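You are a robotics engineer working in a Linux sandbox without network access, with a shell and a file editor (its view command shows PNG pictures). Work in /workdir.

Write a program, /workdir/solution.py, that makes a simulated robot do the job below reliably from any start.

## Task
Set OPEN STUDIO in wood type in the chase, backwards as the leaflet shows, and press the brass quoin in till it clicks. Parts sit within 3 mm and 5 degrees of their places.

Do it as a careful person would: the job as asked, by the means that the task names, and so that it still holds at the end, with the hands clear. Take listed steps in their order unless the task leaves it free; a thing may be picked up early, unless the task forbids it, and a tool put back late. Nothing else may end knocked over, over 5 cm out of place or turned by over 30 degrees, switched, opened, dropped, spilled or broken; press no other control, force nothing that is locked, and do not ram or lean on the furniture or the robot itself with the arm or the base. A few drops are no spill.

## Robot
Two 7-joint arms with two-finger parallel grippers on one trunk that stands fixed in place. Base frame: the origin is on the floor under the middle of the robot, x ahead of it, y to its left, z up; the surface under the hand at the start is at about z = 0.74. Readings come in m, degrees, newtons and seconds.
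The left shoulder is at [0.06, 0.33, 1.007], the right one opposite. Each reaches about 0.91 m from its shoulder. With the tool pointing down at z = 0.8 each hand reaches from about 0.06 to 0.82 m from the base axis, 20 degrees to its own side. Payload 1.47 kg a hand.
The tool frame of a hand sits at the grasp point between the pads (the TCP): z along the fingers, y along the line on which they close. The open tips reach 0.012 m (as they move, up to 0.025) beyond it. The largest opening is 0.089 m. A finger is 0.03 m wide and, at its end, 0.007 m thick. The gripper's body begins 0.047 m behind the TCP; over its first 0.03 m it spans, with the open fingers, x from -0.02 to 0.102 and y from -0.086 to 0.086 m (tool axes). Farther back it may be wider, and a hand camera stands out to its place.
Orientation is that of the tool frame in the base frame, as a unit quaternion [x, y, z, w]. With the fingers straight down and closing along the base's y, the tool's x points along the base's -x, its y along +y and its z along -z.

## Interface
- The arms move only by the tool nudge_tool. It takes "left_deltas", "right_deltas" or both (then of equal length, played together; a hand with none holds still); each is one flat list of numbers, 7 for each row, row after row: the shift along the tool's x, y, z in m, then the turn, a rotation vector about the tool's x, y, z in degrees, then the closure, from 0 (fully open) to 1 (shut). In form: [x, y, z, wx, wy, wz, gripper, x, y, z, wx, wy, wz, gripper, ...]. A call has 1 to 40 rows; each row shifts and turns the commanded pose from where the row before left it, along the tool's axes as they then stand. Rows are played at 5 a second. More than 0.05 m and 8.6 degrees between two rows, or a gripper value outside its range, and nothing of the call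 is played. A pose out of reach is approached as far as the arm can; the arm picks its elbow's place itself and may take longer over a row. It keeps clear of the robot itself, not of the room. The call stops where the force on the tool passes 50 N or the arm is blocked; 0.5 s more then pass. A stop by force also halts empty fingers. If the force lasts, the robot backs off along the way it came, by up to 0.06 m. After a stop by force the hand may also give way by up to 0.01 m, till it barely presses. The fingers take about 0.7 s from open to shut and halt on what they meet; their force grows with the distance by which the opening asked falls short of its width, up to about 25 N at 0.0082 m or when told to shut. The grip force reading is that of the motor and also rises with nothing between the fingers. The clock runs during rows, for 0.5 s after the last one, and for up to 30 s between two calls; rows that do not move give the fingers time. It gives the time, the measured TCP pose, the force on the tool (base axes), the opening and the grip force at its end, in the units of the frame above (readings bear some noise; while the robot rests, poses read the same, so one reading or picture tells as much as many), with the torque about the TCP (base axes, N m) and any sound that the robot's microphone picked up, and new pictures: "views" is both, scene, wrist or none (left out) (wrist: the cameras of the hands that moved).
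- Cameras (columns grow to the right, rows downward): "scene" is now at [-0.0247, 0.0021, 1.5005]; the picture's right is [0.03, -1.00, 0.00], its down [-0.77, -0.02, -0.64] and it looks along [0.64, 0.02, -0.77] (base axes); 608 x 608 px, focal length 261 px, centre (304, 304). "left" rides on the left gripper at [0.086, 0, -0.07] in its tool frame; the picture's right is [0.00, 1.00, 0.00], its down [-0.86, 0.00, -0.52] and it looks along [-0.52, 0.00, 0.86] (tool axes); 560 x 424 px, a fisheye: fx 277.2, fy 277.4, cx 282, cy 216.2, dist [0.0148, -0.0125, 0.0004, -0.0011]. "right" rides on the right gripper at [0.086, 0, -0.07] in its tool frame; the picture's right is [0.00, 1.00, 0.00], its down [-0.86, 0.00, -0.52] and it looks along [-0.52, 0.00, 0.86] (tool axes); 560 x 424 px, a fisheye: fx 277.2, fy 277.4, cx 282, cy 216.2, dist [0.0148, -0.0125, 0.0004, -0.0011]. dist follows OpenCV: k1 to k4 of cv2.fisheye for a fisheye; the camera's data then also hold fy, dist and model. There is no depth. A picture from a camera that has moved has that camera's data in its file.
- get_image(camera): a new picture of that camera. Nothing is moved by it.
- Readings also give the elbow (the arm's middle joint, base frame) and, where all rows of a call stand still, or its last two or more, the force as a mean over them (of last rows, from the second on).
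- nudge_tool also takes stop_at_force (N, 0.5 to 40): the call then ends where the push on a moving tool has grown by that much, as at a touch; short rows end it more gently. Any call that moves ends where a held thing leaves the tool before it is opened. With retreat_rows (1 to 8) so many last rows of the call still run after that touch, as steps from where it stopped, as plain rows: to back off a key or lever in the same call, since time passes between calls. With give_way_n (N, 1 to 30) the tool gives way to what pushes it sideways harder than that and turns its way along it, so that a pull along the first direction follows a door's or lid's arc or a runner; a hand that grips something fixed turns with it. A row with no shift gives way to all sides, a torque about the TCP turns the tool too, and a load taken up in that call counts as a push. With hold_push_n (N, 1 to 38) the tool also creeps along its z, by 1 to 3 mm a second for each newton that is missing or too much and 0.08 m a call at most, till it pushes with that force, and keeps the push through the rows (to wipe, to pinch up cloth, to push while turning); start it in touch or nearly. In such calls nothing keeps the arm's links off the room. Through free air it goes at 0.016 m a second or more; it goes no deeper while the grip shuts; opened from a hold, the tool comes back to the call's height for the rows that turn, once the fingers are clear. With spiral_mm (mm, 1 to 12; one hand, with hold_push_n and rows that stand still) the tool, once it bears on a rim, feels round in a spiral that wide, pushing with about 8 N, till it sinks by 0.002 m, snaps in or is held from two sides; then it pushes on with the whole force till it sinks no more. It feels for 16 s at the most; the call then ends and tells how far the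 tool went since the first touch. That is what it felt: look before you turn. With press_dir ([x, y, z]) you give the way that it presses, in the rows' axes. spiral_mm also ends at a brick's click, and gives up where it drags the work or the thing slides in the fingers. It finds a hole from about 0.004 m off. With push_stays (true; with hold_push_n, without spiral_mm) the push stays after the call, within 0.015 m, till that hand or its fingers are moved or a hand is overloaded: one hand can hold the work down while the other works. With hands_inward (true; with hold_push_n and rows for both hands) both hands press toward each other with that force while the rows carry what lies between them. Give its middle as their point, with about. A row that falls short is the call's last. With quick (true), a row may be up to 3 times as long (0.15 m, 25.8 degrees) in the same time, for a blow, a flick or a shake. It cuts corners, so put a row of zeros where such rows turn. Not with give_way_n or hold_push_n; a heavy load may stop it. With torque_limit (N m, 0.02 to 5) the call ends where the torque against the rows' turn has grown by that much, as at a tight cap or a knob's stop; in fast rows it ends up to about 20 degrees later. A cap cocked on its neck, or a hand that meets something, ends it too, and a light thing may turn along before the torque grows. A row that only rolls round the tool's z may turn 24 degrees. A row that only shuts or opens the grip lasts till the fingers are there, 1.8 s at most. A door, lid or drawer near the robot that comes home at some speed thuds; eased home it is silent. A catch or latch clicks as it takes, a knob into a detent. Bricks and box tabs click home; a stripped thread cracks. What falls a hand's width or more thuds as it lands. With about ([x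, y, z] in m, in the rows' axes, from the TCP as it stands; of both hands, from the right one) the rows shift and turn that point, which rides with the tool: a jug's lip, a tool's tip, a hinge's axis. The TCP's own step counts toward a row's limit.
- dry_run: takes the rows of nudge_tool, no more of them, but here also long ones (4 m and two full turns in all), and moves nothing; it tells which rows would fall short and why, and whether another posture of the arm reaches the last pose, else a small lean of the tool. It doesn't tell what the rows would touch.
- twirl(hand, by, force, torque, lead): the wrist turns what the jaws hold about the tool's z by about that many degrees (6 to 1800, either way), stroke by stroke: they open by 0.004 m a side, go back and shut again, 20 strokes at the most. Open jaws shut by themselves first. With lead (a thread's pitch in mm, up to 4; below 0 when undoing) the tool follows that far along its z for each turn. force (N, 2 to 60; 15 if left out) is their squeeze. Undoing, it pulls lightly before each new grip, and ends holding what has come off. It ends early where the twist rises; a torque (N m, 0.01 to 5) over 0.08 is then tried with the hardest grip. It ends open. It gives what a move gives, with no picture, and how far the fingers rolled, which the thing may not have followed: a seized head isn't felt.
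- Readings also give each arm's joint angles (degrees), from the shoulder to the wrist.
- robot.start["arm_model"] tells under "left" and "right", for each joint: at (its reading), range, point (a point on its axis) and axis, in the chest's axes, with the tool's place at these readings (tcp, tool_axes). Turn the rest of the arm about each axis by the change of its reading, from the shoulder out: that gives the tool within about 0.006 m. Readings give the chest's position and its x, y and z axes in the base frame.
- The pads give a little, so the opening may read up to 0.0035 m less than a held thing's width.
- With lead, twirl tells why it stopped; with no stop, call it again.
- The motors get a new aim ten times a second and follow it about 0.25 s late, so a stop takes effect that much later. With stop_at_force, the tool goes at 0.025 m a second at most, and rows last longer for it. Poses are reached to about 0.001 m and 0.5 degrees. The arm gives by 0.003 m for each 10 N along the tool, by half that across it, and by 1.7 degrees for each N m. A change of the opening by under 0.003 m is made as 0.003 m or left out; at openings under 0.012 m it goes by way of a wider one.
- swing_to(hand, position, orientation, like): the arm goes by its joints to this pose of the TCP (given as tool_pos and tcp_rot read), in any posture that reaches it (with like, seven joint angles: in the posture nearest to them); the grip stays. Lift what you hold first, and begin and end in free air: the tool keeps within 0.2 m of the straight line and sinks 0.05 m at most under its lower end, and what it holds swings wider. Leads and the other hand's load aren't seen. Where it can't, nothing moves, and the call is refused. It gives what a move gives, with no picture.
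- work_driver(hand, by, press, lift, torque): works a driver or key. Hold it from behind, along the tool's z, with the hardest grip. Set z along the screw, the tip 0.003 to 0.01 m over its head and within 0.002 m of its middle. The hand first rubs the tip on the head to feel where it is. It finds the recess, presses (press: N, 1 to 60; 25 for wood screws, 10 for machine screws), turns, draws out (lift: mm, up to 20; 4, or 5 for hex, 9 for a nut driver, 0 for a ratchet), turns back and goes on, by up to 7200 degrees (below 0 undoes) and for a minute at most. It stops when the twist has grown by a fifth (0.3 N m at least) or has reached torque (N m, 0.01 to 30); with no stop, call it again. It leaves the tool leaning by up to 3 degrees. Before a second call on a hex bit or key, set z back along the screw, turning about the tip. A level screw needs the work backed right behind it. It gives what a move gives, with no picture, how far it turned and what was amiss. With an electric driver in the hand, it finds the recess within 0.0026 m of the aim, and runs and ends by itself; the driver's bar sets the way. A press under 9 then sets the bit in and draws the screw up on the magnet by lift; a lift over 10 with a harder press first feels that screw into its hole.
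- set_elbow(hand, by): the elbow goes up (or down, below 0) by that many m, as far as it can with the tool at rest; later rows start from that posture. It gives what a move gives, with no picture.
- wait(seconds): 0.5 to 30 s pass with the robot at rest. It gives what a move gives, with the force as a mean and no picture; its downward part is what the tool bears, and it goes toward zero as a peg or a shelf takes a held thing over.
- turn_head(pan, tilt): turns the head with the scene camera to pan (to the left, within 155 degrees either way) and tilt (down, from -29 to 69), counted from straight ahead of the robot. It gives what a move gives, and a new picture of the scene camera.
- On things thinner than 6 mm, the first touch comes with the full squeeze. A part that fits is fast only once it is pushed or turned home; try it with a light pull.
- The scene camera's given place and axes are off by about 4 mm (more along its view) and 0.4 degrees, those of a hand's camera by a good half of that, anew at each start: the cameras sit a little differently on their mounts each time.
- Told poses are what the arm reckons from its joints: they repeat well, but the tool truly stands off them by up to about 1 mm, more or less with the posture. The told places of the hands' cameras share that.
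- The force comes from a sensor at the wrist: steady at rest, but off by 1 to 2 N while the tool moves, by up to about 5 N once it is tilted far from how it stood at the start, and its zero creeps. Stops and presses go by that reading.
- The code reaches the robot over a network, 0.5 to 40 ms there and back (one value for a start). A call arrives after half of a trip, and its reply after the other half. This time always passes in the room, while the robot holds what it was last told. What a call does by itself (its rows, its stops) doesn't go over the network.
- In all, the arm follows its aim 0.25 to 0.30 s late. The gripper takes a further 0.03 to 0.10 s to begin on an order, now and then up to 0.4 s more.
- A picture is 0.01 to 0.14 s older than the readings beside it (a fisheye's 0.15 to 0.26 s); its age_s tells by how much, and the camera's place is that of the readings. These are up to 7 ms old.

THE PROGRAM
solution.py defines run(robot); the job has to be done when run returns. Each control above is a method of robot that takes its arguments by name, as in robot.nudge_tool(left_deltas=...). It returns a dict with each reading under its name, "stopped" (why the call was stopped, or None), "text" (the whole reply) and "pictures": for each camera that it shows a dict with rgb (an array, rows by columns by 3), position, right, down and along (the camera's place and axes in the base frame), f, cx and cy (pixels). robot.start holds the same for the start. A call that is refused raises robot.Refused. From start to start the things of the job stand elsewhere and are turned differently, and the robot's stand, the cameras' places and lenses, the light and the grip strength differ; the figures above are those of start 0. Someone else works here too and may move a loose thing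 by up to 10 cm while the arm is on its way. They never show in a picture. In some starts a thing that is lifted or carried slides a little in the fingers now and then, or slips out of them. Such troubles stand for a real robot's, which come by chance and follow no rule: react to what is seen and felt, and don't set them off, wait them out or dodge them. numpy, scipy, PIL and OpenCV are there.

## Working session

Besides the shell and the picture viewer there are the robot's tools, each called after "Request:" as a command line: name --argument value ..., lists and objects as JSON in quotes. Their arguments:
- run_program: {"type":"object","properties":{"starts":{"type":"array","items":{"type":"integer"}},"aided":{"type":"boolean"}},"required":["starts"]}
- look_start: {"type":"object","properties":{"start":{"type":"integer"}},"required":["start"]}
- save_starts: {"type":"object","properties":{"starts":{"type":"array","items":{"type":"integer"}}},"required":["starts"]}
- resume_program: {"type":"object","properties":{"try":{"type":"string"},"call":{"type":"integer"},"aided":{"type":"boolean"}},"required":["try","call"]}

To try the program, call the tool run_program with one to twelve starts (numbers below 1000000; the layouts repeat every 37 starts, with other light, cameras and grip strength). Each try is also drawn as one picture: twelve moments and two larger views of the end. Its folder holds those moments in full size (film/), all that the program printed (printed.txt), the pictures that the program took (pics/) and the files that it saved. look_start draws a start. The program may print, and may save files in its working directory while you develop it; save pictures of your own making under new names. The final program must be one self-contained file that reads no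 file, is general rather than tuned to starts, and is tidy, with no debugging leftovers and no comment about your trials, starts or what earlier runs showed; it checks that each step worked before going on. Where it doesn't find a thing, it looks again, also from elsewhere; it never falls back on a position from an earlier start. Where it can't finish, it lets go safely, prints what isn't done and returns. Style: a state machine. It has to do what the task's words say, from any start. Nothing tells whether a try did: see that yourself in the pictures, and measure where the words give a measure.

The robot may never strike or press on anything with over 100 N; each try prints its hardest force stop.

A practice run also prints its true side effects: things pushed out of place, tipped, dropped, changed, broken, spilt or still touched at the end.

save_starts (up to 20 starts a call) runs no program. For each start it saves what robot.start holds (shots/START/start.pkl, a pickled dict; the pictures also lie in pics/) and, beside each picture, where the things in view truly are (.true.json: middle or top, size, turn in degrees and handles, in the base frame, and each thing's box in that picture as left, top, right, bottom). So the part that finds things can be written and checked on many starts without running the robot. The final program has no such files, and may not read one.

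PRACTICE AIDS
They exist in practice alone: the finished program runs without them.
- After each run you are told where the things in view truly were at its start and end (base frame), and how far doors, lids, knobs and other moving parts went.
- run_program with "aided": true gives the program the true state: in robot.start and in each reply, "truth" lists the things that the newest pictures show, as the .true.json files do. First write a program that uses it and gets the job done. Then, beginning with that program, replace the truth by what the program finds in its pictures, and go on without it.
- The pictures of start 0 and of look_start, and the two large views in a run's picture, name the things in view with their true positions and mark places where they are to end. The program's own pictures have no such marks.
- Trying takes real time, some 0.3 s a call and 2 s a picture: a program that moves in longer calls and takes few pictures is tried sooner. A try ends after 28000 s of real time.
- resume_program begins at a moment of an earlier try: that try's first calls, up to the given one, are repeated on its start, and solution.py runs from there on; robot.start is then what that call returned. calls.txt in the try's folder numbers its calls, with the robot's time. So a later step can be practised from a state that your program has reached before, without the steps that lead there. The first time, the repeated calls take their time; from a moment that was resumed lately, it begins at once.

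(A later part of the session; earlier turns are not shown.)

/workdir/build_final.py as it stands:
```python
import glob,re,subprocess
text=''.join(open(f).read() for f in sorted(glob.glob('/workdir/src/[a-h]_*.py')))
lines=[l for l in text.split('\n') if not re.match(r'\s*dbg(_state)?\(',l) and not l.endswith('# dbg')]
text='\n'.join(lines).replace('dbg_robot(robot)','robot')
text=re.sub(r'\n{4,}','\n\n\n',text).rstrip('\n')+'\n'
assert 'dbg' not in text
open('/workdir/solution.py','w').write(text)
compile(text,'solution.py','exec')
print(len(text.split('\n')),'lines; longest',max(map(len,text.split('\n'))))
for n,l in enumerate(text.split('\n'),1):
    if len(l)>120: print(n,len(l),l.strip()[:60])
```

```bash
cd /workdir; cat src/h_main.py
```

```text
# ------------------------------------------------------- the state machine

TOUCH = 2.5         # N; the chase slides at about twice that
OVER_WALL = CHASE_WALL + 1.5 * MM


class Compositor:
    """Each state is a method that does one step and returns the next state."""

    def __init__(self, robot):
        self.robot = robot
        self.arms = [Arm(robot, 'left'), Arm(robot, 'right')]
        self.bench = self.planner = None
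        self.busy = None            # the arm that is over the bench
        self.plan = None
        self.held = None            # the held part's pose in the tool's frame
        self.latest = None          # the slot that was filled last
        self.slope = 0.0            # how the stick that was set last rises to the right
        self.stray = None           # a part that lies in the chase where no grip fits
        self.spot = None            # where to look for a part that has gone astray
        self.empty_spots = []       # where a close look didn't bear a part out
        self.surveys = 0
        self.tries = collections.Counter()
        self.mishaps = []
        self.trouble = None

    def run(self):
        state = self.find_chase
        while state:
            dbg_state(self, state)
            try:
                state = state()
            except (self.robot.Refused, ArithmeticError, LookupError, ValueError) as error:
                dbg('ERROR', __import__('traceback').format_exc(), show=True)
                state = self.after_error(state, error)
        if self.mishaps:
            print(f'On the way: {"; ".join(self.mishaps)}.')
        print(self.report())

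    def report(self):
        if not self.trouble:
            return 'The forme is set and the quoin has clicked.'
        unset = [slot.kind for slot in (self.bench.slots if self.bench else forme()) if slot.part is None]
        return (f'Not done: {self.trouble}. Still to set: {", ".join(unset) or "nothing"}. '
                f'The quoin has{"" if self.locked else " not"} clicked.')

    def after_error(self, state, error):
        """A move was refused or a step couldn't be worked out: start that step afresh, a few times."""
        if state == self.withdraw:
            self.trouble = self.trouble or f'the hand could not be taken away ({error})'
            return None
        if not (self.bench and self.bench.survey) or self.too_often('error', 3):
            return self.stop(f'a step kept failing ({error})')
        return self.set_aside if self.held else self.choose

    @property
    def locked(self):
        return any(arm.clicks for arm in self.arms)

    @property
    def slot(self):
        """The first empty slot."""
        return next((slot for slot in self.bench.slots if slot.part is None), None)

    def too_often(self, what, limit):
        """Count a try at something for the present slot."""
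        self.tries[self.slot, what] += 1
        return self.tries[self.slot, what] > limit

    def note(self, mishap):
        """Keep for the report what befell the part in work."""
        self.mishaps.append(f'the {self.plan.part.kind} {mishap}')

    def stop(self, trouble):
        self.trouble = trouble
        return self.withdraw

    # ---- moving about

    def hand_of(self, arm):
        """The boxes of a hand, with what it holds."""
        middles, halves = hand_boxes(arm.gap, arm.gap)
        if self.held is None:
            return middles, halves
        return np.vstack([middles, self.held.p]), np.vstack([halves, np.abs(self.held.R) @ self.plan.part.shape.half])

    def way(self, arm, start, end, loaded=False):
        """The poses between two, high enough over the bench; slower, and round the forme, with a part in hand."""
        bench, hand = self.bench, self.hand_of(arm)
        if loaded:
            return arm.route(start, end, hand, bench.chase.p[2] + 0.038, bench.leaflet_box(),
                             bench.way_round(start.p, end.p), step=0.022)
        return arm.route(start, end, hand, bench.chase.p[2] + 0.05, bench.leaflet_box())

    def travel(self, arm, end, opening=None, look=False):
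        """Take a hand to a pose above the bench, with the other one out of the way."""
        self.make_way(arm)
        self.busy = arm
        done = arm.follow(self.way(arm, arm.pose, end), opening, look)
        if not done and not arm.reply['stopped']:
            arm.swing_to_rest()
            done = arm.follow(self.way(arm, arm.pose, end), opening, look)
        return done

    def make_way(self, arm=None):
        """Take the hand that is over the bench to its resting place, unless it's the given one."""
        if self.busy not in (None, arm):
            arm, self.busy = self.busy, None
            arm.follow(self.way(arm, arm.pose, arm.rest), FULL_GAP)
            if np.linalg.norm(arm.pose.p - arm.rest.p) > 0.03 or abs(arm.swivel) > 25:
                arm.swing_to_rest()

    def photo(self, arm, gap=None):
        picture = HandPicture(*arm.shot(), gap or arm.gap, arm.mount)
        self.bench.read_colours(picture)
        return picture

    def back_out(self, arm, look=False, aside=0.0):
        """Draw the fingers out along their length, then aside to bring the camera over the place."""
        poses = [arm.pose @ Pose((0, 0, -d)) for d in (0.003, 0.009, 0.018, 0.034, 0.058)]
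        if aside:
            poses += line(poses[-1], poses[-1].shifted(0.015 * UP - aside * unit(arm.pose.R[:, 0] * (1, 1, 0))), 0.03)
        arm.follow(poses, look=look)

    def fingers_over(self, point):
        """Bring shut fingers over a point in the chase, square with it. Gives their pose with the tips at the point."""
        options = []
        for arm, flip, tip in itertools.product(self.arms, (0, 180), range(0, 35, 5)):
            R = turn(turn(UP, arm.bearing(point)) @ -AHEAD, tip) @ tool_axes(self.bench.chase.yaw + flip)
            pose = Pose(point, R) @ Pose((0, 0, -tip_reach(0)))
            cost = (self.planner.reach_cost(arm, pose.p, R) + 0.08 * tip + (arm is not self.busy)
                    - 0.2 * np.sum(R * arm.pose.R))
            options.append((cost, arm, pose))
        _, arm, pose = min(options, key=lambda option: option[0])
        pose = pose.shifted(UP * (point[2] - lowest(pose.p, pose.R, hand_boxes(0, 0))))
        self.travel(arm, pose.shifted(0.04 * UP), 0)
        arm.set_fingers(0)
        return pose

    def touch(self, point):
        """Lower shut fingers at a point in the chase till they meet something. Tells how far above it that is."""
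        pose, arm = self.fingers_over(point), self.busy
        arm.follow(line(arm.pose, pose.shifted(0.014 * UP), 0.005))
        arm.feel(-0.019 * UP, 4)
        dbg('touched', (arm.pose.p - pose.p) * 1000, arm.name, tool_angles(pose.R), arm.reply['stopped'] is not None, show=True)
        return arm.pose.p[2] - pose.p[2]

    def view_of(self, arm, spot, distance, side_on, slope):
        """A pose from which a hand's camera looks down at a spot, or None if there is none."""
        bearing = arm.bearing(spot)
        yaw = arm.side * side_on + (0 if -arm.side * bearing > 25 else bearing + 25 * arm.side)
        for tip in range(0, 55, 5):
            tipped = turn(turn(UP, bearing) @ -AHEAD, tip)
            R = tipped @ tool_axes(yaw)
            pose = Pose(spot - distance * tipped @ tool_axes(yaw, slope)[:, 2] - R @ arm.mount.p, R)
            pose = pose.shifted(UP * max(0, self.bench.chase.p[2] + 0.05 - lowest(pose.p, R, self.hand_of(arm))))
            if (np.isfinite(arm.strain(pose.p, R)) and arm.stretch(pose.p, R)[0] < 0.62
                    and clearance(*stacked([pose]), self.hand_of(arm), [self.bench.leaflet_box()])[0] > 0.03):
                return pose
        return None

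    def shots(self, arm, views):
        """Take a picture from each view that there is."""
        shots = []
        for pose in filter(None, views):
            self.travel(arm, pose, FULL_GAP, look=True)
            shots.append(arm.shot())
        return shots

    # ---- states: finding things

    def find_chase(self):
        for arm in self.arms:
            arm.swing_to_rest()
        for pan, tilt in ((0, 52), (20, 45), (-20, 45), (0, 65)):
            scene = [Picture(self.robot.turn_head(pan=pan, tilt=tilt)['pictures']['scene'])]
            match, chase = find_slab(scene, CHASE_OUTER, 0.762)
            if match > 0.6:
                board = find_slab(scene, BOARD_SIZE[:2], 0.752)[1]
                self.bench = Bench(chase.shifted(-0.006 * UP), board)
                self.planner = Planner(self.bench, self.arms)
                return self.survey
        return self.stop('the chase was not found')

    def survey(self):
        """Both hands photograph the bench, each time from other places."""
        bench, again = self.bench, self.surveys % 3
        self.surveys += 1
        depths = ((-0.125, 0.035), (-0.2, 0.09), (-0.26, -0.06))[again]
        widths = ((0.40, 0.24, 0.08), (0.48, 0.32, 0.16, 0), (0.44, 0.26, 0.08))[again]
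        spots = [(x, depths[0]) for x in widths] + [(x, depths[1]) for x in widths[::-1]]
        pictures = []
        for arm in sorted(self.arms, key=lambda arm: arm is not self.busy):
            shots = self.shots(arm, [self.view_of(arm, bench.board.to_world((-arm.side * x, y, 0)), 0.25,
                                                  (0, 130, 65)[again], 18) for x, y in spots])
            if self.surveys == 1:
                mount, support = find_mount(shots, arm.mount)
                arm.mount = mount if support > 0.4 else arm.mount
                dbg('mount', mount.p * 1000, support)
            pictures += [HandPicture(data, pose, FULL_GAP, arm.mount) for data, pose in shots]
        if not bench.measure_fixed_things(pictures):
            return self.stop('the chase could not be measured') if self.too_often('chase', 2) else self.survey
        bench.loose = []
        bench.discover(pictures, fallen=self.surveys > 1)
        dbg('chase', bench.chase.p, 'found', ' '.join(part.kind + ('/%.0f' % part.pose.tilt if part.pose.tilt > 1 else '') for part in bench.loose), show=True)
        return self.choose

    def look_around(self):
        """Look at a spot from all sides, for a part that has gone astray there."""
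        bench = self.bench
        spot = np.append(self.spot[:2], bench.board.p[2])
        arm = min(self.arms, key=lambda arm: np.linalg.norm(spot - arm.shoulder) + 0.15 * (arm is not self.busy))
        shots = self.shots(arm, [self.view_of(arm, spot, 0.2, side_on, 32) for side_on in (15, 105, 195, 285)])
        pictures = [HandPicture(data, pose, FULL_GAP, arm.mount) for data, pose in shots]
        for picture in pictures:
            bench.read_colours(picture)
        suspect = []
        if bench.off_chase(spot) < 0.04:
            if not bench.follow_chase(pictures) and not self.too_often('chase', 2):
                return self.survey
            doubts = bench.review_forme(pictures)
            suspect = [slot for slot in bench.slots if slot in doubts or slot is self.slot]
            for slot in doubts:
                slot.part = None
        bench.loose = [part for part in bench.loose if np.linalg.norm((part.pose.p - spot)[:2]) > 0.03]
        bench.forget_missing(pictures)
        bench.discover(pictures, within=0.3, fallen=True)
        for slot in suspect:
            bench.seek_at(slot, pictures)
        dbg('around', len(pictures), ' '.join(part.kind + ('/%.0f' % part.pose.tilt if part.pose.tilt > 1 else '') for part in bench.loose), show=True)
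        return self.choose

    def look_again(self, trouble):
        """Look by turns over the whole bench and round the empty slot, before giving up."""
        if self.too_often('look', 5):
            return self.stop(trouble)
        self.spot = self.bench.chase.to_world(self.slot.place)
        return self.survey if self.tries[self.slot, 'look'] % 2 else self.look_around

    def choose(self):
        """Decide on the next step."""
        slot, bench = self.slot, self.bench
        if bench.doubtful:
            return self.survey
        if slot is None:
            return self.proof if self.locked else self.press
        if self.too_often('plan', 20):
            return self.stop(f'the {slot.kind} could not be set')
        later = [other for other in bench.slots[bench.slots.index(slot):] if other.part]
        short, skew = (3 * MM, 4) if later or slot.kind == 'quoin' else (25 * MM, 10)
        for part in bench.loose:
            if bench.stands_at(slot, part, short, skew) and not self.too_often('take over', 1):
                bench.loose.remove(part)
                part.pose = bench.laid_flat(part.shape, part.pose, part.pose.p + UP)
                slot.part, self.latest = part, slot
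                dbg('take over', slot.kind, show=True)
                if later or slot.kind == 'quoin':
                    return self.choose
                self.fingers_over(part.pose.p + 0.01 * UP)
                return self.push
        if self.locked or any(other.kind == 'stick' for other in later):
            return self.look_again(f'the {slot.kind} is not right and is shut in')
        for other in later:
            bench.loose.append(other.part)
            other.part = None
        return self.plan_pick

    def plan_pick(self):
        """Plan how to take the next part; first what lies in the chase and doesn't belong there."""
        slot, bench, planner = self.slot, self.bench, self.planner
        if self.busy and abs(self.busy.swivel) > 65:
            self.make_way()
        parts = [part for part in bench.loose if part.kind == slot.kind]
        if not parts and slot.kind in LETTER_WIDTHS:
            parts = [part for part in bench.loose if part.unreadable]
        strays = bench.strays()
        parts = [part for part in parts if part in strays] or parts
        in_the_way = [part for part in strays if part not in parts and self.tries[slot, 'drag'] < 3]
        in_the_way = [part for part in in_the_way if part.pose.p[2] > bench.chase.p[2] + 0.016] or in_the_way
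        if in_the_way:
            self.plan = self.best_plan([plan for part in in_the_way for plan in planner.by_stages(part, slot)])
        elif parts:
            self.plan = self.best_plan(planner.plans(parts, slot, 5 - self.tries[slot, 'plan'] // 4 * 5))
        else:
            return self.look_again(f'the {slot.kind} was not found')
        if self.plan is None and strays and not self.too_often('drag', 2):
            self.stray = (in_the_way or strays)[0]
            return self.drag
        near = [part for part in bench.loose if part not in parts
                and any(box_distance(part.pose.p, other.box) < 0.06 for other in parts)]
        self.plan = self.plan or self.best_plan([plan for part in near for plan in planner.by_stages(part, slot)])
        if self.plan is None and self.busy:
            self.make_way()
            return self.choose
        if self.plan is None:
            return self.look_again(f'there is no way to take the {slot.kind}')
< truncated lines 299-358 >
... * MM:
            dbg('met something', plan.pick.to_local(arm.pose.p) * 1000, show=True)
            self.note('could not be gripped, as the fingers met something')
            self.back_out(arm)
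            return self.failed()
        arm.set_fingers(0)
        dbg('gap', (arm.gap - plan.width) * 1000, arm.reply[arm.name + '_contact_force'])
        if not self.holding(arm):
            dbg('missed', arm.gap * 1000, show=True)
            self.note('was missed')
            self.spot = plan.part.pose.p
            arm.set_fingers(max(plan.opening, arm.gap + 0.006))
            self.back_out(arm)
            self.failed()
            return self.look_around
        self.held = arm.pose.inverse() @ plan.part.pose @ plan.stance
        self.held.p[1] = 0
        self.spot = plan.part.pose.p
        self.bench.loose.remove(plan.part)
        if not arm.follow([arm.pose.shifted(d * UP) for d in (0.003, 0.012, 0.025, 0.04)]) or not self.holding(arm):
            return self.recover
        return self.carry if plan.final else self.lay_down

    def holding(self, arm):
        return -5 * MM < arm.gap - self.plan.width < (1.6 if self.plan.final else 7) * MM

    def recover(self):
        """A move with a part in hand went wrong: lay the part down if it's still there, else look where it fell."""
        arm = self.plan.arm
        dbg('lost', arm.reply['stopped'], arm.gap, show=True)
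        self.tries[self.slot, self.plan.manner] += 0.3
        arm.follow([arm.pose.shifted(0.005 * UP), arm.pose.shifted(0.02 * UP)])
        self.note('was held up on its way' if arm.gap > 6 * MM else 'slipped out of the fingers')
        if arm.gap > 6 * MM and not self.too_often('recover', 4):
            return self.set_aside
        self.held = None
        arm.follow([arm.pose], FULL_GAP)
        return self.look_around

    def bring(self, arm, poses, look=False):
        """Carry the part through poses. Tells whether it's still in hand at their end."""
        done = arm.follow(poses, look=look)
        self.spot = arm.pose.to_world(self.held.p)
        return done and self.holding(arm)

    # ---- states: putting a part down

    def lay_down(self):
        """Lay the part on a free spot, to take it anew from there."""
        plan, arm, bench = self.plan, self.plan.arm, self.bench
        down = plan.goal @ self.held.inverse()
        if not self.bring(arm, self.way(arm, arm.pose, down.shifted(0.04 * UP), loaded=True)):
            return self.recover
        near = down.shifted(0.014 * UP)
        arm.follow(line(arm.pose, near, 0.005) + line(near, down.shifted(-1.5 * MM * UP), 0.0015), stop_at_force=3)
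        dbg('laid', (arm.pose.p - down.p) * 1000)
        arm.set_fingers(max(arm.gap, plan.width) + 0.014)
        self.held = None
        self.tries[self.slot, 'stage'] += 1
        self.back_out(arm, look=True)
        expected = Part(plan.part.kind, bench.laid_flat(plan.part.shape, plan.goal, plan.goal.p + UP))
        bench.loose.append(expected)
        seen = bench.look_closer(expected, self.photo(arm))
        self.spot = expected.pose.p
        return self.look_around if seen is None or seen.unreadable else self.choose

    def set_aside(self):
        """The part can't be set as it's held: lay it down, to take it anew."""
        plan = self.plan
        posture = max(FACES_UP, key=lambda R: R[2] @ plan.goal.R[2])
        rest = self.planner.rests(plan.arm, plan.part, self.held.inverse(), posture,
                                  self.planner.free_spots(plan.part, self.slot))[1]
        plan.goal, plan.final = rest or plan.part.pose, False
        return self.lay_down

    def entry(self, target):
        """Where the part is lowered: off its slot by enough to pass the parts that are set."""
        bench, slot = self.bench, self.slot
        ways = np.array(slot.early + slot.late)
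        offsets = sorted(itertools.product(BACK_OFF + np.arange(13) * MM, repeat=len(ways)), key=sum)
        places = target.p - np.array(offsets) @ ways @ bench.chase.R.T
        room = clearance(places, np.array([target.R] * len(places)), SHAPES[slot.kind].body,
                         [part.box for part in bench.in_forme])
        return Pose(places[np.argmax(room > BACK_OFF - 0.8 * MM)], target.R)

    def carry(self):
        """Bring the part over its slot, and see there how it sits in the hand and where the chase is."""
        plan, arm, bench, slot = self.plan, self.plan.arm, self.bench, self.slot
        for attempt in range(5):
            plan.goal = max(self.planner.targets(slot), key=lambda pose: np.sum(pose.R * plan.goal.R))
            above = self.entry(plan.goal).shifted(0.029 * UP) @ self.held.inverse()
            off = arm.pose.inverse() @ above
            if attempt and np.linalg.norm(off.p) < 3 * MM and np.trace(off.R) > 2.997:
                return self.insert
            if attempt and not np.isfinite(self.drop()):
                break
            poses = line(arm.pose, above, 0.01) if attempt else self.way(arm, arm.pose, above, loaded=True)
            if not self.bring(arm, poses, look=True):
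                return self.recover
            picture = self.photo(arm, plan.width)
            part = find_in_hand(slot.kind, arm.pose @ self.held, picture)
            change, chase = self.held.inverse() @ arm.pose.inverse() @ part.pose, bench.chase  # dbg
            seen = bench.follow_chase([picture], [part.box])
            dbg('in hand', change.p * 1000, Rotation.from_matrix(change.R).as_rotvec(degrees=True), part.colour, part.edges, 'chase', seen, chase.to_local(bench.chase.p)[:2] * 1000, bench.chase.yaw, show=not seen or not part.confirmed or np.linalg.norm(change.p) > 3 * MM)
            if not seen and not self.too_often('chase in sight', 1):
                bench.doubtful = True
                return self.set_aside
            if part.edges > 0.4:
                self.held = arm.pose.inverse() @ part.pose
        self.failed()
        return self.set_aside

    def drop(self):
        """From what height the part can be let go in its slot, as it now sits in the hand."""
        grip = self.held.inverse()
        return self.planner.drops(self.slot, self.plan.goal, grip.p[None], grip.R[None], 5 * MM, -1.4 * MM)[0]

    def insert(self):
        """Lower the part beside its place and slide it home by feel."""
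        plan, arm, slot = self.plan, self.plan.arm, self.slot
        grip, drop, self.spot = self.held.inverse(), self.drop(), plan.goal.p
        dbg('drop', drop * 1000, show=not np.isfinite(drop))
        if not np.isfinite(drop):
            return self.set_aside
        first = self.entry(plan.goal).shifted(max(drop, OVER_WALL if slot.early else 0) * UP) @ grip
        level = Pose((*first.p[:2], arm.pose.p[2] - 1 * MM), first.R)
        home = plan.goal.shifted(drop * UP) @ grip
        free = self.lower(arm, [level] + line(level, first, 0.0025))
        for way in slot.early if free else ():
            self.slide(arm, home, way, slot.ease)
            free = self.lower(arm, line(arm.pose, Pose((*arm.pose.p[:2], home.p[2]), home.R), 0.0015))
        if not self.holding(arm):
            return self.recover
        if not free:
            dbg('blocked', show=True)
            self.note('caught on its way into the chase')
            arm.follow([arm.pose.shifted(0.004 * UP), level])
            self.bench.doubtful = self.too_often('insert', 2)
            return self.set_aside if self.bench.doubtful else self.carry
        for way in slot.late:
            self.slide(arm, home, way, slot.ease)
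        arm.set_fingers(plan.width + Planner.RELEASE)
        slot.part = Part(slot.kind, Pose((*arm.pose.to_world(self.held.p)[:2], plan.goal.p[2]), plan.goal.R))
        self.held, self.latest = None, slot
        if slot.kind == 'quoin':
            return self.check
        if slot.short:
            arm.follow([arm.pose.shifted(self.bench.chase.R @ (-1.5 * MM, 0, 1 * MM))])
        self.back_out(arm)
        return self.push

    def lower(self, arm, poses):
        """Go down with care. Tells whether the hand got (nearly) all the way."""
        free = arm.follow(poses + poses[-1:], stop_at_force=4)
        short = arm.pose.p[2] - poses[-1].p[2]
        dbg('lower', free, self.bench.chase.R.T @ (arm.pose.p - poses[-1].p) * 1000, show=not free)
        if not free and short < 2.5 * MM:
            arm.follow([arm.pose.shifted(0.8 * MM * UP)])
        return short < 2.5 * MM

    def slide(self, arm, home, way, ease, within=1.5 * MM):
        """Move along a way of the chase till the hand is about home or gets no further; then ease off in steps."""
        direction, unloaded = self.bench.chase.R @ way, arm.force
        for force in (TOUCH, 1.3 * TOUCH, 1.6 * TOUCH, 1.6 * TOUCH):
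            before = (home.p - arm.pose.p) @ direction
            arm.feel(direction * (max(before, 0) + 1.2 * MM), force)
            dbg('slide', bool(arm.reply['stopped']), self.bench.chase.R.T @ (arm.pose.p - home.p) * 1000, (unloaded - arm.force) @ direction)
            left = (home.p - arm.pose.p) @ direction
            if left < within or force > TOUCH and before - left < 0.7 * MM:
                break
        for _ in range(4 if ease else 0):
            arm.follow([arm.pose.shifted(-ease * direction)] * 2)
            dbg('ease', self.bench.chase.R.T @ (arm.pose.p - home.p) * 1000, (unloaded - arm.force) @ direction)
            if (unloaded - arm.force) @ direction < 0.5:
                break

    def push(self):
        """Push the part up to its row with the back of the shut fingers; a leaning hand uses their low corner."""
        arm, chase, slot = self.busy, self.bench.chase, self.latest
        part, R, ahead, start_gap = slot.part, arm.pose.R, chase.R @ AHEAD, 11 * MM
        lead = R @ (13 * MM * np.clip(-R[2, 0] / 0.6, -1, 1), 0, tip_reach(0))
        behind = part.pose.p - ahead * (part.shape.half[1] + FINGER_TIP + start_gap) - lead
        start = Pose(behind + UP * (chase.p[2] + OVER_WALL + 0.5 * MM - lowest(behind, R, hand_boxes(0, 0))), R)
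        arm.follow(line(arm.pose, start.shifted(0.028 * UP), 0.012), opening=0)
        arm.set_fingers(0)
        if self.lower(arm, line(arm.pose, start, 0.0035)):
            short = (chase.to_world(slot.place) - part.pose.p) @ ahead
            home = start.shifted(ahead * (start_gap + short))
            self.slide(arm, home, AHEAD, 2.5 * MM, within=FINGER_BACK - FINGER_TIP)
            part.pose = part.pose.shifted(ahead * short)
        return self.sound if slot.kind == 'stick' else self.check

    def sound(self):
        """Feel the height of a stick's top: one end may rest on the wall, or the stick may have rolled over."""
        slot, rises = self.latest, []
        for x in (0.06, 0):
            self.back_out(self.busy)
            rises.append(self.touch(self.bench.chase.to_world(slot.place + (x, -6 * MM, slot.part.shape.half[2]))))
        self.slope = (rises[0] - rises[1]) / 0.06
        if abs(self.slope) < 0.03 and -2 * MM < rises[1] < 3 * MM:
            return self.check
        self.back_out(self.busy)
        if 0.03 <= abs(self.slope) < 0.1 and not self.too_often('seat', 2):
            return self.seat
        self.spot, slot.part = slot.part.pose.p, None
        return self.look_around

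    def seat(self):
        """Push in the stick's end that rests on the wall, till it drops."""
        chase, slot = self.bench.chase, self.latest
        outward, travel = np.sign(self.slope) * RIGHT, 15 * MM
        flush = (outward * (slot.part.shape.half[0] + FINGER_WIDTH / 2)
                 + (0, slot.place[1] - 3 * MM, OVER_WALL + 0.5 * MM))
        start, arm = self.fingers_over(chase.to_world(flush + travel * outward)), self.busy
        dbg('seat', self.slope, show=True)
        if self.lower(arm, line(arm.pose, start, 0.0035)):
            self.slide(arm, start.shifted(-travel * chase.R @ outward), -outward, 2.5 * MM)
        slot.part.pose = chase @ Pose(slot.place, chase.R.T @ slot.part.pose.R)
        return self.sound

    def check(self):
        """Look whether the part stands in its place, and the others still in theirs."""
        arm, bench, slot = self.busy, self.bench, self.latest
        self.back_out(arm, look=True, aside=0.03 if slot.kind == 'stick' else 0.045)
        pictures, self.spot = [self.photo(arm)], bench.chase.p
        seen = bench.follow_chase(pictures)
        dbg('chase', seen, bench.chase.p[:2] * 1000, bench.chase.yaw)
        if not seen or bench.review_forme(pictures):
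            return self.look_around
        if slot.kind != 'quoin' and not bench.stands_at(slot, slot.part) and not self.too_often('push', 2):
            return self.push
        return self.choose

    def drag(self):
        """No grip fits between a stray part and the row: press on its top and draw it away."""
        bench, part = self.bench, self.stray
        dbg('drag', part.kind, part.pose.tilt, bench.chase.to_local(part.pose.p) * 1000, show=True)
        back = -bench.chase.R @ AHEAD
        reach = 1 / (np.abs(np.array([back, UP]) @ part.pose.R) / part.shape.half).max(1)
        self.touch(part.pose.p + reach[1] * UP + back * (reach[0] - 4 * MM))
        arm = self.busy
        arm.press(line(arm.pose, arm.pose.shifted(0.026 * back), 0.0015), 3)
        self.back_out(arm)
        self.spot = part.pose.p
        return self.look_around

    # ---- states: locking up

    def press(self):
        """Press the quoin down with the shut fingers till it clicks; if it doesn't, it has to be set anew."""
        slot = self.bench.slots[-1]
        if self.too_often('press', 5):
            return self.stop('the quoin did not click')
        self.touch(slot.part.pose.p + slot.part.shape.half[2] * UP)
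        arm, self.latest = self.busy, slot
        for force in (22, 32):
            arm.press([arm.pose] * 14, force)
            dbg('push', force, arm.reply[arm.name + '_contact_force'], arm.clicks, show=True)
            if self.locked:
                return self.check
        self.back_out(arm)
        self.spot, slot.part = slot.part.pose.p, None
        self.tries[slot, 'take over'] += 1
        return self.look_around

    def proof(self):
        """The forme is locked: does every part stand in its place?"""
        bench = self.bench
        wrong = [slot.kind for slot in bench.slots if not bench.stands_at(slot, slot.part)]
        if wrong and not self.too_often('proof', 1):
            self.spot = bench.chase.p
            return self.look_around
        return self.stop(f'out of place: {", ".join(wrong)}') if wrong else self.withdraw

    def withdraw(self):
        """Put down what is still held, and take the hand away."""
        if self.held:
            arm, self.held = self.plan.arm, None
            arm.feel(-0.1 * UP, 4)
            arm.set_fingers(arm.gap + 0.014)
            self.back_out(arm)
        self.make_way()


def run(robot):
    Compositor(dbg_robot(robot)).run()
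```

```bash
cd /workdir; python3 build_final.py; python3 /tmp/lint.py; wc -l solution.py; cp solution.py /tmp/final_v9.py; rm -rf /tmp/src_v9; cp -r src /tmp/src_v9; grep -c dbg solution.py
```

```text
2200 lines; longest 120
never used __matmul__
attrs never read set()
2199 solution.py
0
```

Request:
run_program --starts '[26,63]'

```text
start 26: the program ran to its end; ended at 1077 s after 386 calls; force stops 0; side effects: none; picture: runs/026_start26/film.png
truly, at the start (base frame, m): wooden spacer middle [0.67, 0.294, 0.761], turned -127.0 degrees; letter o type middle [0.511, -0.428, 0.764], turned 81.0 degrees; letter p type middle [0.47, 0.141, 0.752], turned -57.0 degrees; letter e type middle [0.72, -0.286, 0.764], turned 30.0 degrees; letter n type middle [0.79, 0.093, 0.764], turned 28.0 degrees; wooden spacer middle [0.439, -0.297, 0.749], turned 126.0 degrees; furniture stick middle [0.756, 0.211, 0.761], turned -102.0 degrees; letter s type middle [0.77, 0.024, 0.764], turned 156.0 degrees; letter t type middle [0.795, -0.209, 0.764], turned 111.0 degrees; letter u type middle [0.569, -0.228, 0.764], turned -43.0 degrees; letter d type middle [0.576, 0.148, 0.764], turned 15.0 degrees; letter i type middle [0.435, -0.231, 0.752], turned -144.0 degrees; letter o type middle [0.53, 0.229, 0.764], turned 93.0 degrees; furniture stick middle [0.748, -0.374, 0.761], turned -149.0 degrees; spring quoin middle [0.713, -0.047, 0.763], turned -50.0 degrees; watercolour block middle [0.53, -0.665, 0.748], turned -93.0 degrees
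truly, at the end (base frame, m): wooden spacer middle [0.636, -0.003, 0.765], turned 90.0 degrees; letter o type middle [0.636, -0.113, 0.768], turned 90.0 degrees; letter p type middle [0.636, -0.084, 0.768], turned -90.0 degrees; letter e type middle [0.636, -0.057, 0.768], turned -90.0 degrees; letter n type middle [0.636, -0.029, 0.768], turned -90.0 degrees; wooden spacer middle [0.636, -0.139, 0.765], turned -90.0 degrees; furniture stick middle [0.552, -0.07, 0.765], turned 90.0 degrees; letter s type middle [0.58, -0.136, 0.768], turned 90.0 degrees; letter t type middle [0.58, -0.11, 0.768], turned -90.0 degrees; letter u type middle [0.58, -0.082, 0.768], turned -90.0 degrees; letter d type middle [0.58, -0.052, 0.768], turned -90.0 degrees; letter i type middle [0.58, -0.03, 0.768], turned -90.0 degrees; letter o type middle [0.58, -0.007, 0.768], turned -90.0 degrees; furniture stick middle [0.608, -0.07, 0.765], turned 90.0 degrees; spring quoin middle [0.534, -0.07, 0.767], turned 90.0 degrees; watercolour block middle [0.53, -0.6, 0.748], turned -105.0 degrees
On the way: the quoin was missed.
The forme is set and the quoin has clicked.

start 63: the program ran to its end; ended at 1299 s after 414 calls; force stops 0; side effects: none; picture: runs/026_start63/film.png
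truly, at the start (base frame, m): wooden spacer middle [0.67, 0.294, 0.761], turned -127.0 degrees; letter o type middle [0.511, -0.428, 0.764], turned 81.0 degrees; letter p type middle [0.47, 0.141, 0.752], turned -57.0 degrees; letter e type middle [0.72, -0.286, 0.764], turned 30.0 degrees; letter n type middle [0.79, 0.093, 0.764], turned 28.0 degrees; wooden spacer middle [0.439, -0.297, 0.749], turned 126.0 degrees; furniture stick middle [0.756, 0.211, 0.761], turned -102.0 degrees; letter s type middle [0.77, 0.024, 0.764], turned 156.0 degrees; letter t type middle [0.795, -0.209, 0.764], turned 111.0 degrees; letter u type middle [0.569, -0.228, 0.764], turned -44.0 degrees; letter d type middle [0.576, 0.148, 0.764], turned 15.0 degrees; letter i type middle [0.435, -0.231, 0.752], turned -144.0 degrees; letter o type middle [0.53, 0.229, 0.764], turned 93.0 degrees; furniture stick middle [0.748, -0.374, 0.761], turned -149.0 degrees; spring quoin middle [0.713, -0.047, 0.763], turned -50.0 degrees; iron chase middle [0.59, -0.07, 0.759], turned -90.0 degrees
truly, at the end (base frame, m): wooden spacer middle [0.636, -0.003, 0.765], turned 90.0 degrees; letter o type middle [0.636, -0.114, 0.768], turned -90.0 degrees; letter p type middle [0.636, -0.084, 0.768], turned -90.0 degrees; letter n type middle [0.636, -0.029, 0.768], turned -90.0 degrees; wooden spacer middle [0.636, -0.139, 0.765], turned -90.0 degrees; furniture stick middle [0.552, -0.071, 0.765], turned 90.0 degrees; letter s type middle [0.58, -0.137, 0.768], turned 90.0 degrees; letter t type middle [0.58, -0.11, 0.768], turned -90.0 degrees; letter u type middle [0.58, -0.082, 0.768], turned -90.0 degrees; letter d type middle [0.58, -0.053, 0.768], turned -90.0 degrees; letter i type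 middle [0.58, -0.031, 0.768], turned -90.0 degrees; letter o type middle [0.58, -0.008, 0.768], turned -90.0 degrees; furniture stick middle [0.608, -0.071, 0.765], turned 90.0 degrees; spring quoin middle [0.628, -0.059, 0.79], turned -67.0 degrees; watercolour block middle [0.53, -0.6, 0.748], turned -105.0 degrees; watercolour block middle [0.53, -0.665, 0.748], turned -93.0 degrees
On the way: the U was missed; the quoin slipped out of the fingers.
Not done: the P is not right and is shut in. Still to set: P, E, N, quoin. The quoin has not clicked.
```

View /workdir/runs/026_start63/film.png

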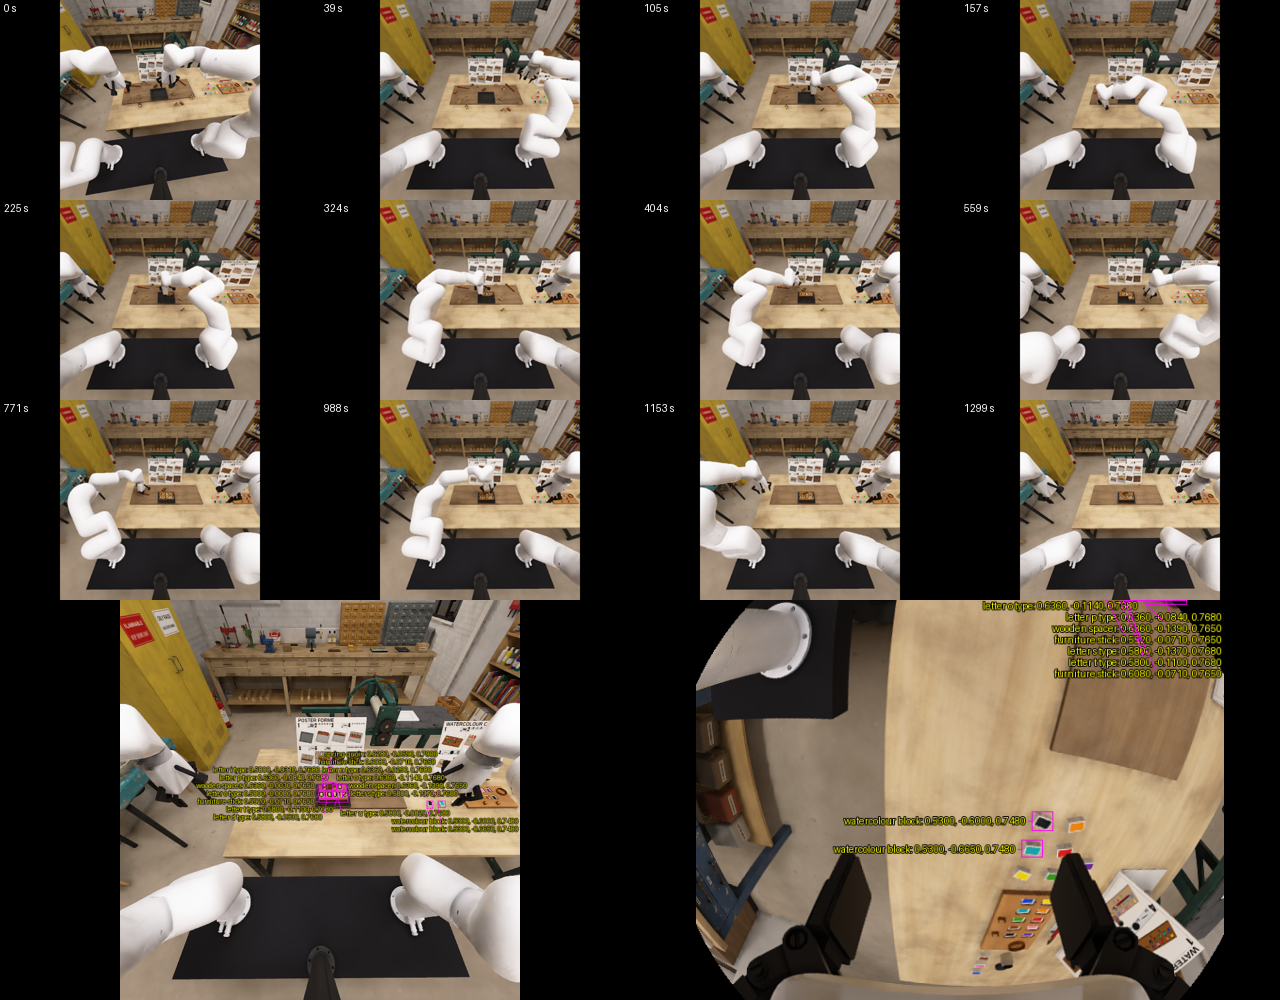

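```bash
cd /workdir; tail -60 runs/026_start63/calls.txt | cut -c1-200; ls runs/026_start63/pics | tail -70 | grep png | tr '\n' ' '
```

```text
355 948.8 s nudge_tool
356 950.7 s nudge_tool
357 952.7 s nudge_tool
358 987.8 s nudge_tool
359 991.5 s nudge_tool
360 995.5 s nudge_tool
361 999.5 s nudge_tool
362 1035.6 s nudge_tool
363 1037.7 s nudge_tool
364 1039.9 s nudge_tool
365 1042.2 s nudge_tool
366 1044.4 s nudge_tool
367 1046.5 s nudge_tool
368 1049.4 s nudge_tool
369 1051.5 s nudge_tool
370 1053.7 s nudge_tool
371 1055.8 s nudge_tool
372 1058.2 s nudge_tool
373 1060.3 s nudge_tool
374 1062.5 s nudge_tool
375 1088.0 s nudge_tool
376 1091.6 s nudge_tool
377 1095.1 s nudge_tool
378 1098.7 s nudge_tool
379 1136.0 s nudge_tool
380 1138.2 s nudge_tool
381 1140.3 s nudge_tool
382 1142.5 s nudge_tool
383 1144.6 s nudge_tool
384 1146.8 s nudge_tool
385 1149.5 s nudge_tool
386 1153.1 s nudge_tool
387 1155.2 s nudge_tool
388 1157.4 s nudge_tool
389 1159.3 s nudge_tool
390 1161.3 s nudge_tool
391 1163.4 s nudge_tool
392 1181.1 s nudge_tool
393 1184.9 s nudge_tool
394 1188.8 s nudge_tool
395 1192.8 s nudge_tool
396 1227.1 s nudge_tool
397 1229.0 s nudge_tool
398 1231.0 s nudge_tool
399 1232.9 s nudge_tool
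400 1235.5 s nudge_tool
401 1237.4 s nudge_tool
402 1239.4 s nudge_tool
403 1241.3 s nudge_tool
404 1245.1 s nudge_tool
405 1247.4 s swing_to
406 1251.2 s nudge_tool
407 1253.1 s nudge_tool
408 1255.0 s nudge_tool
409 1257.0 s nudge_tool
410 1259.5 s nudge_tool
411 1261.5 s nudge_tool
412 1263.5 s nudge_tool
413 1265.4 s nudge_tool
414 1298.5 s nudge_tool
426_right.png 427_right.png 429_right.png 430_right.png 431_right.png 432_right.png 433_right.png 434_right.png 435_right.png 437_left.png 439_left.png 440_left.png 441_left.png 442_left.png 443_left.png 444_left.png 445_left.png 446_left.png 447_left.png 448_left.png 450_left.png 451_left.png 452_left.png 453_left.png 454_left.png 455_left.png 456_left.png 459_right.png 460_right.png 461_right.png 462_right.png 463_right.png 464_right.png 465_right.png 466_right.png 
```

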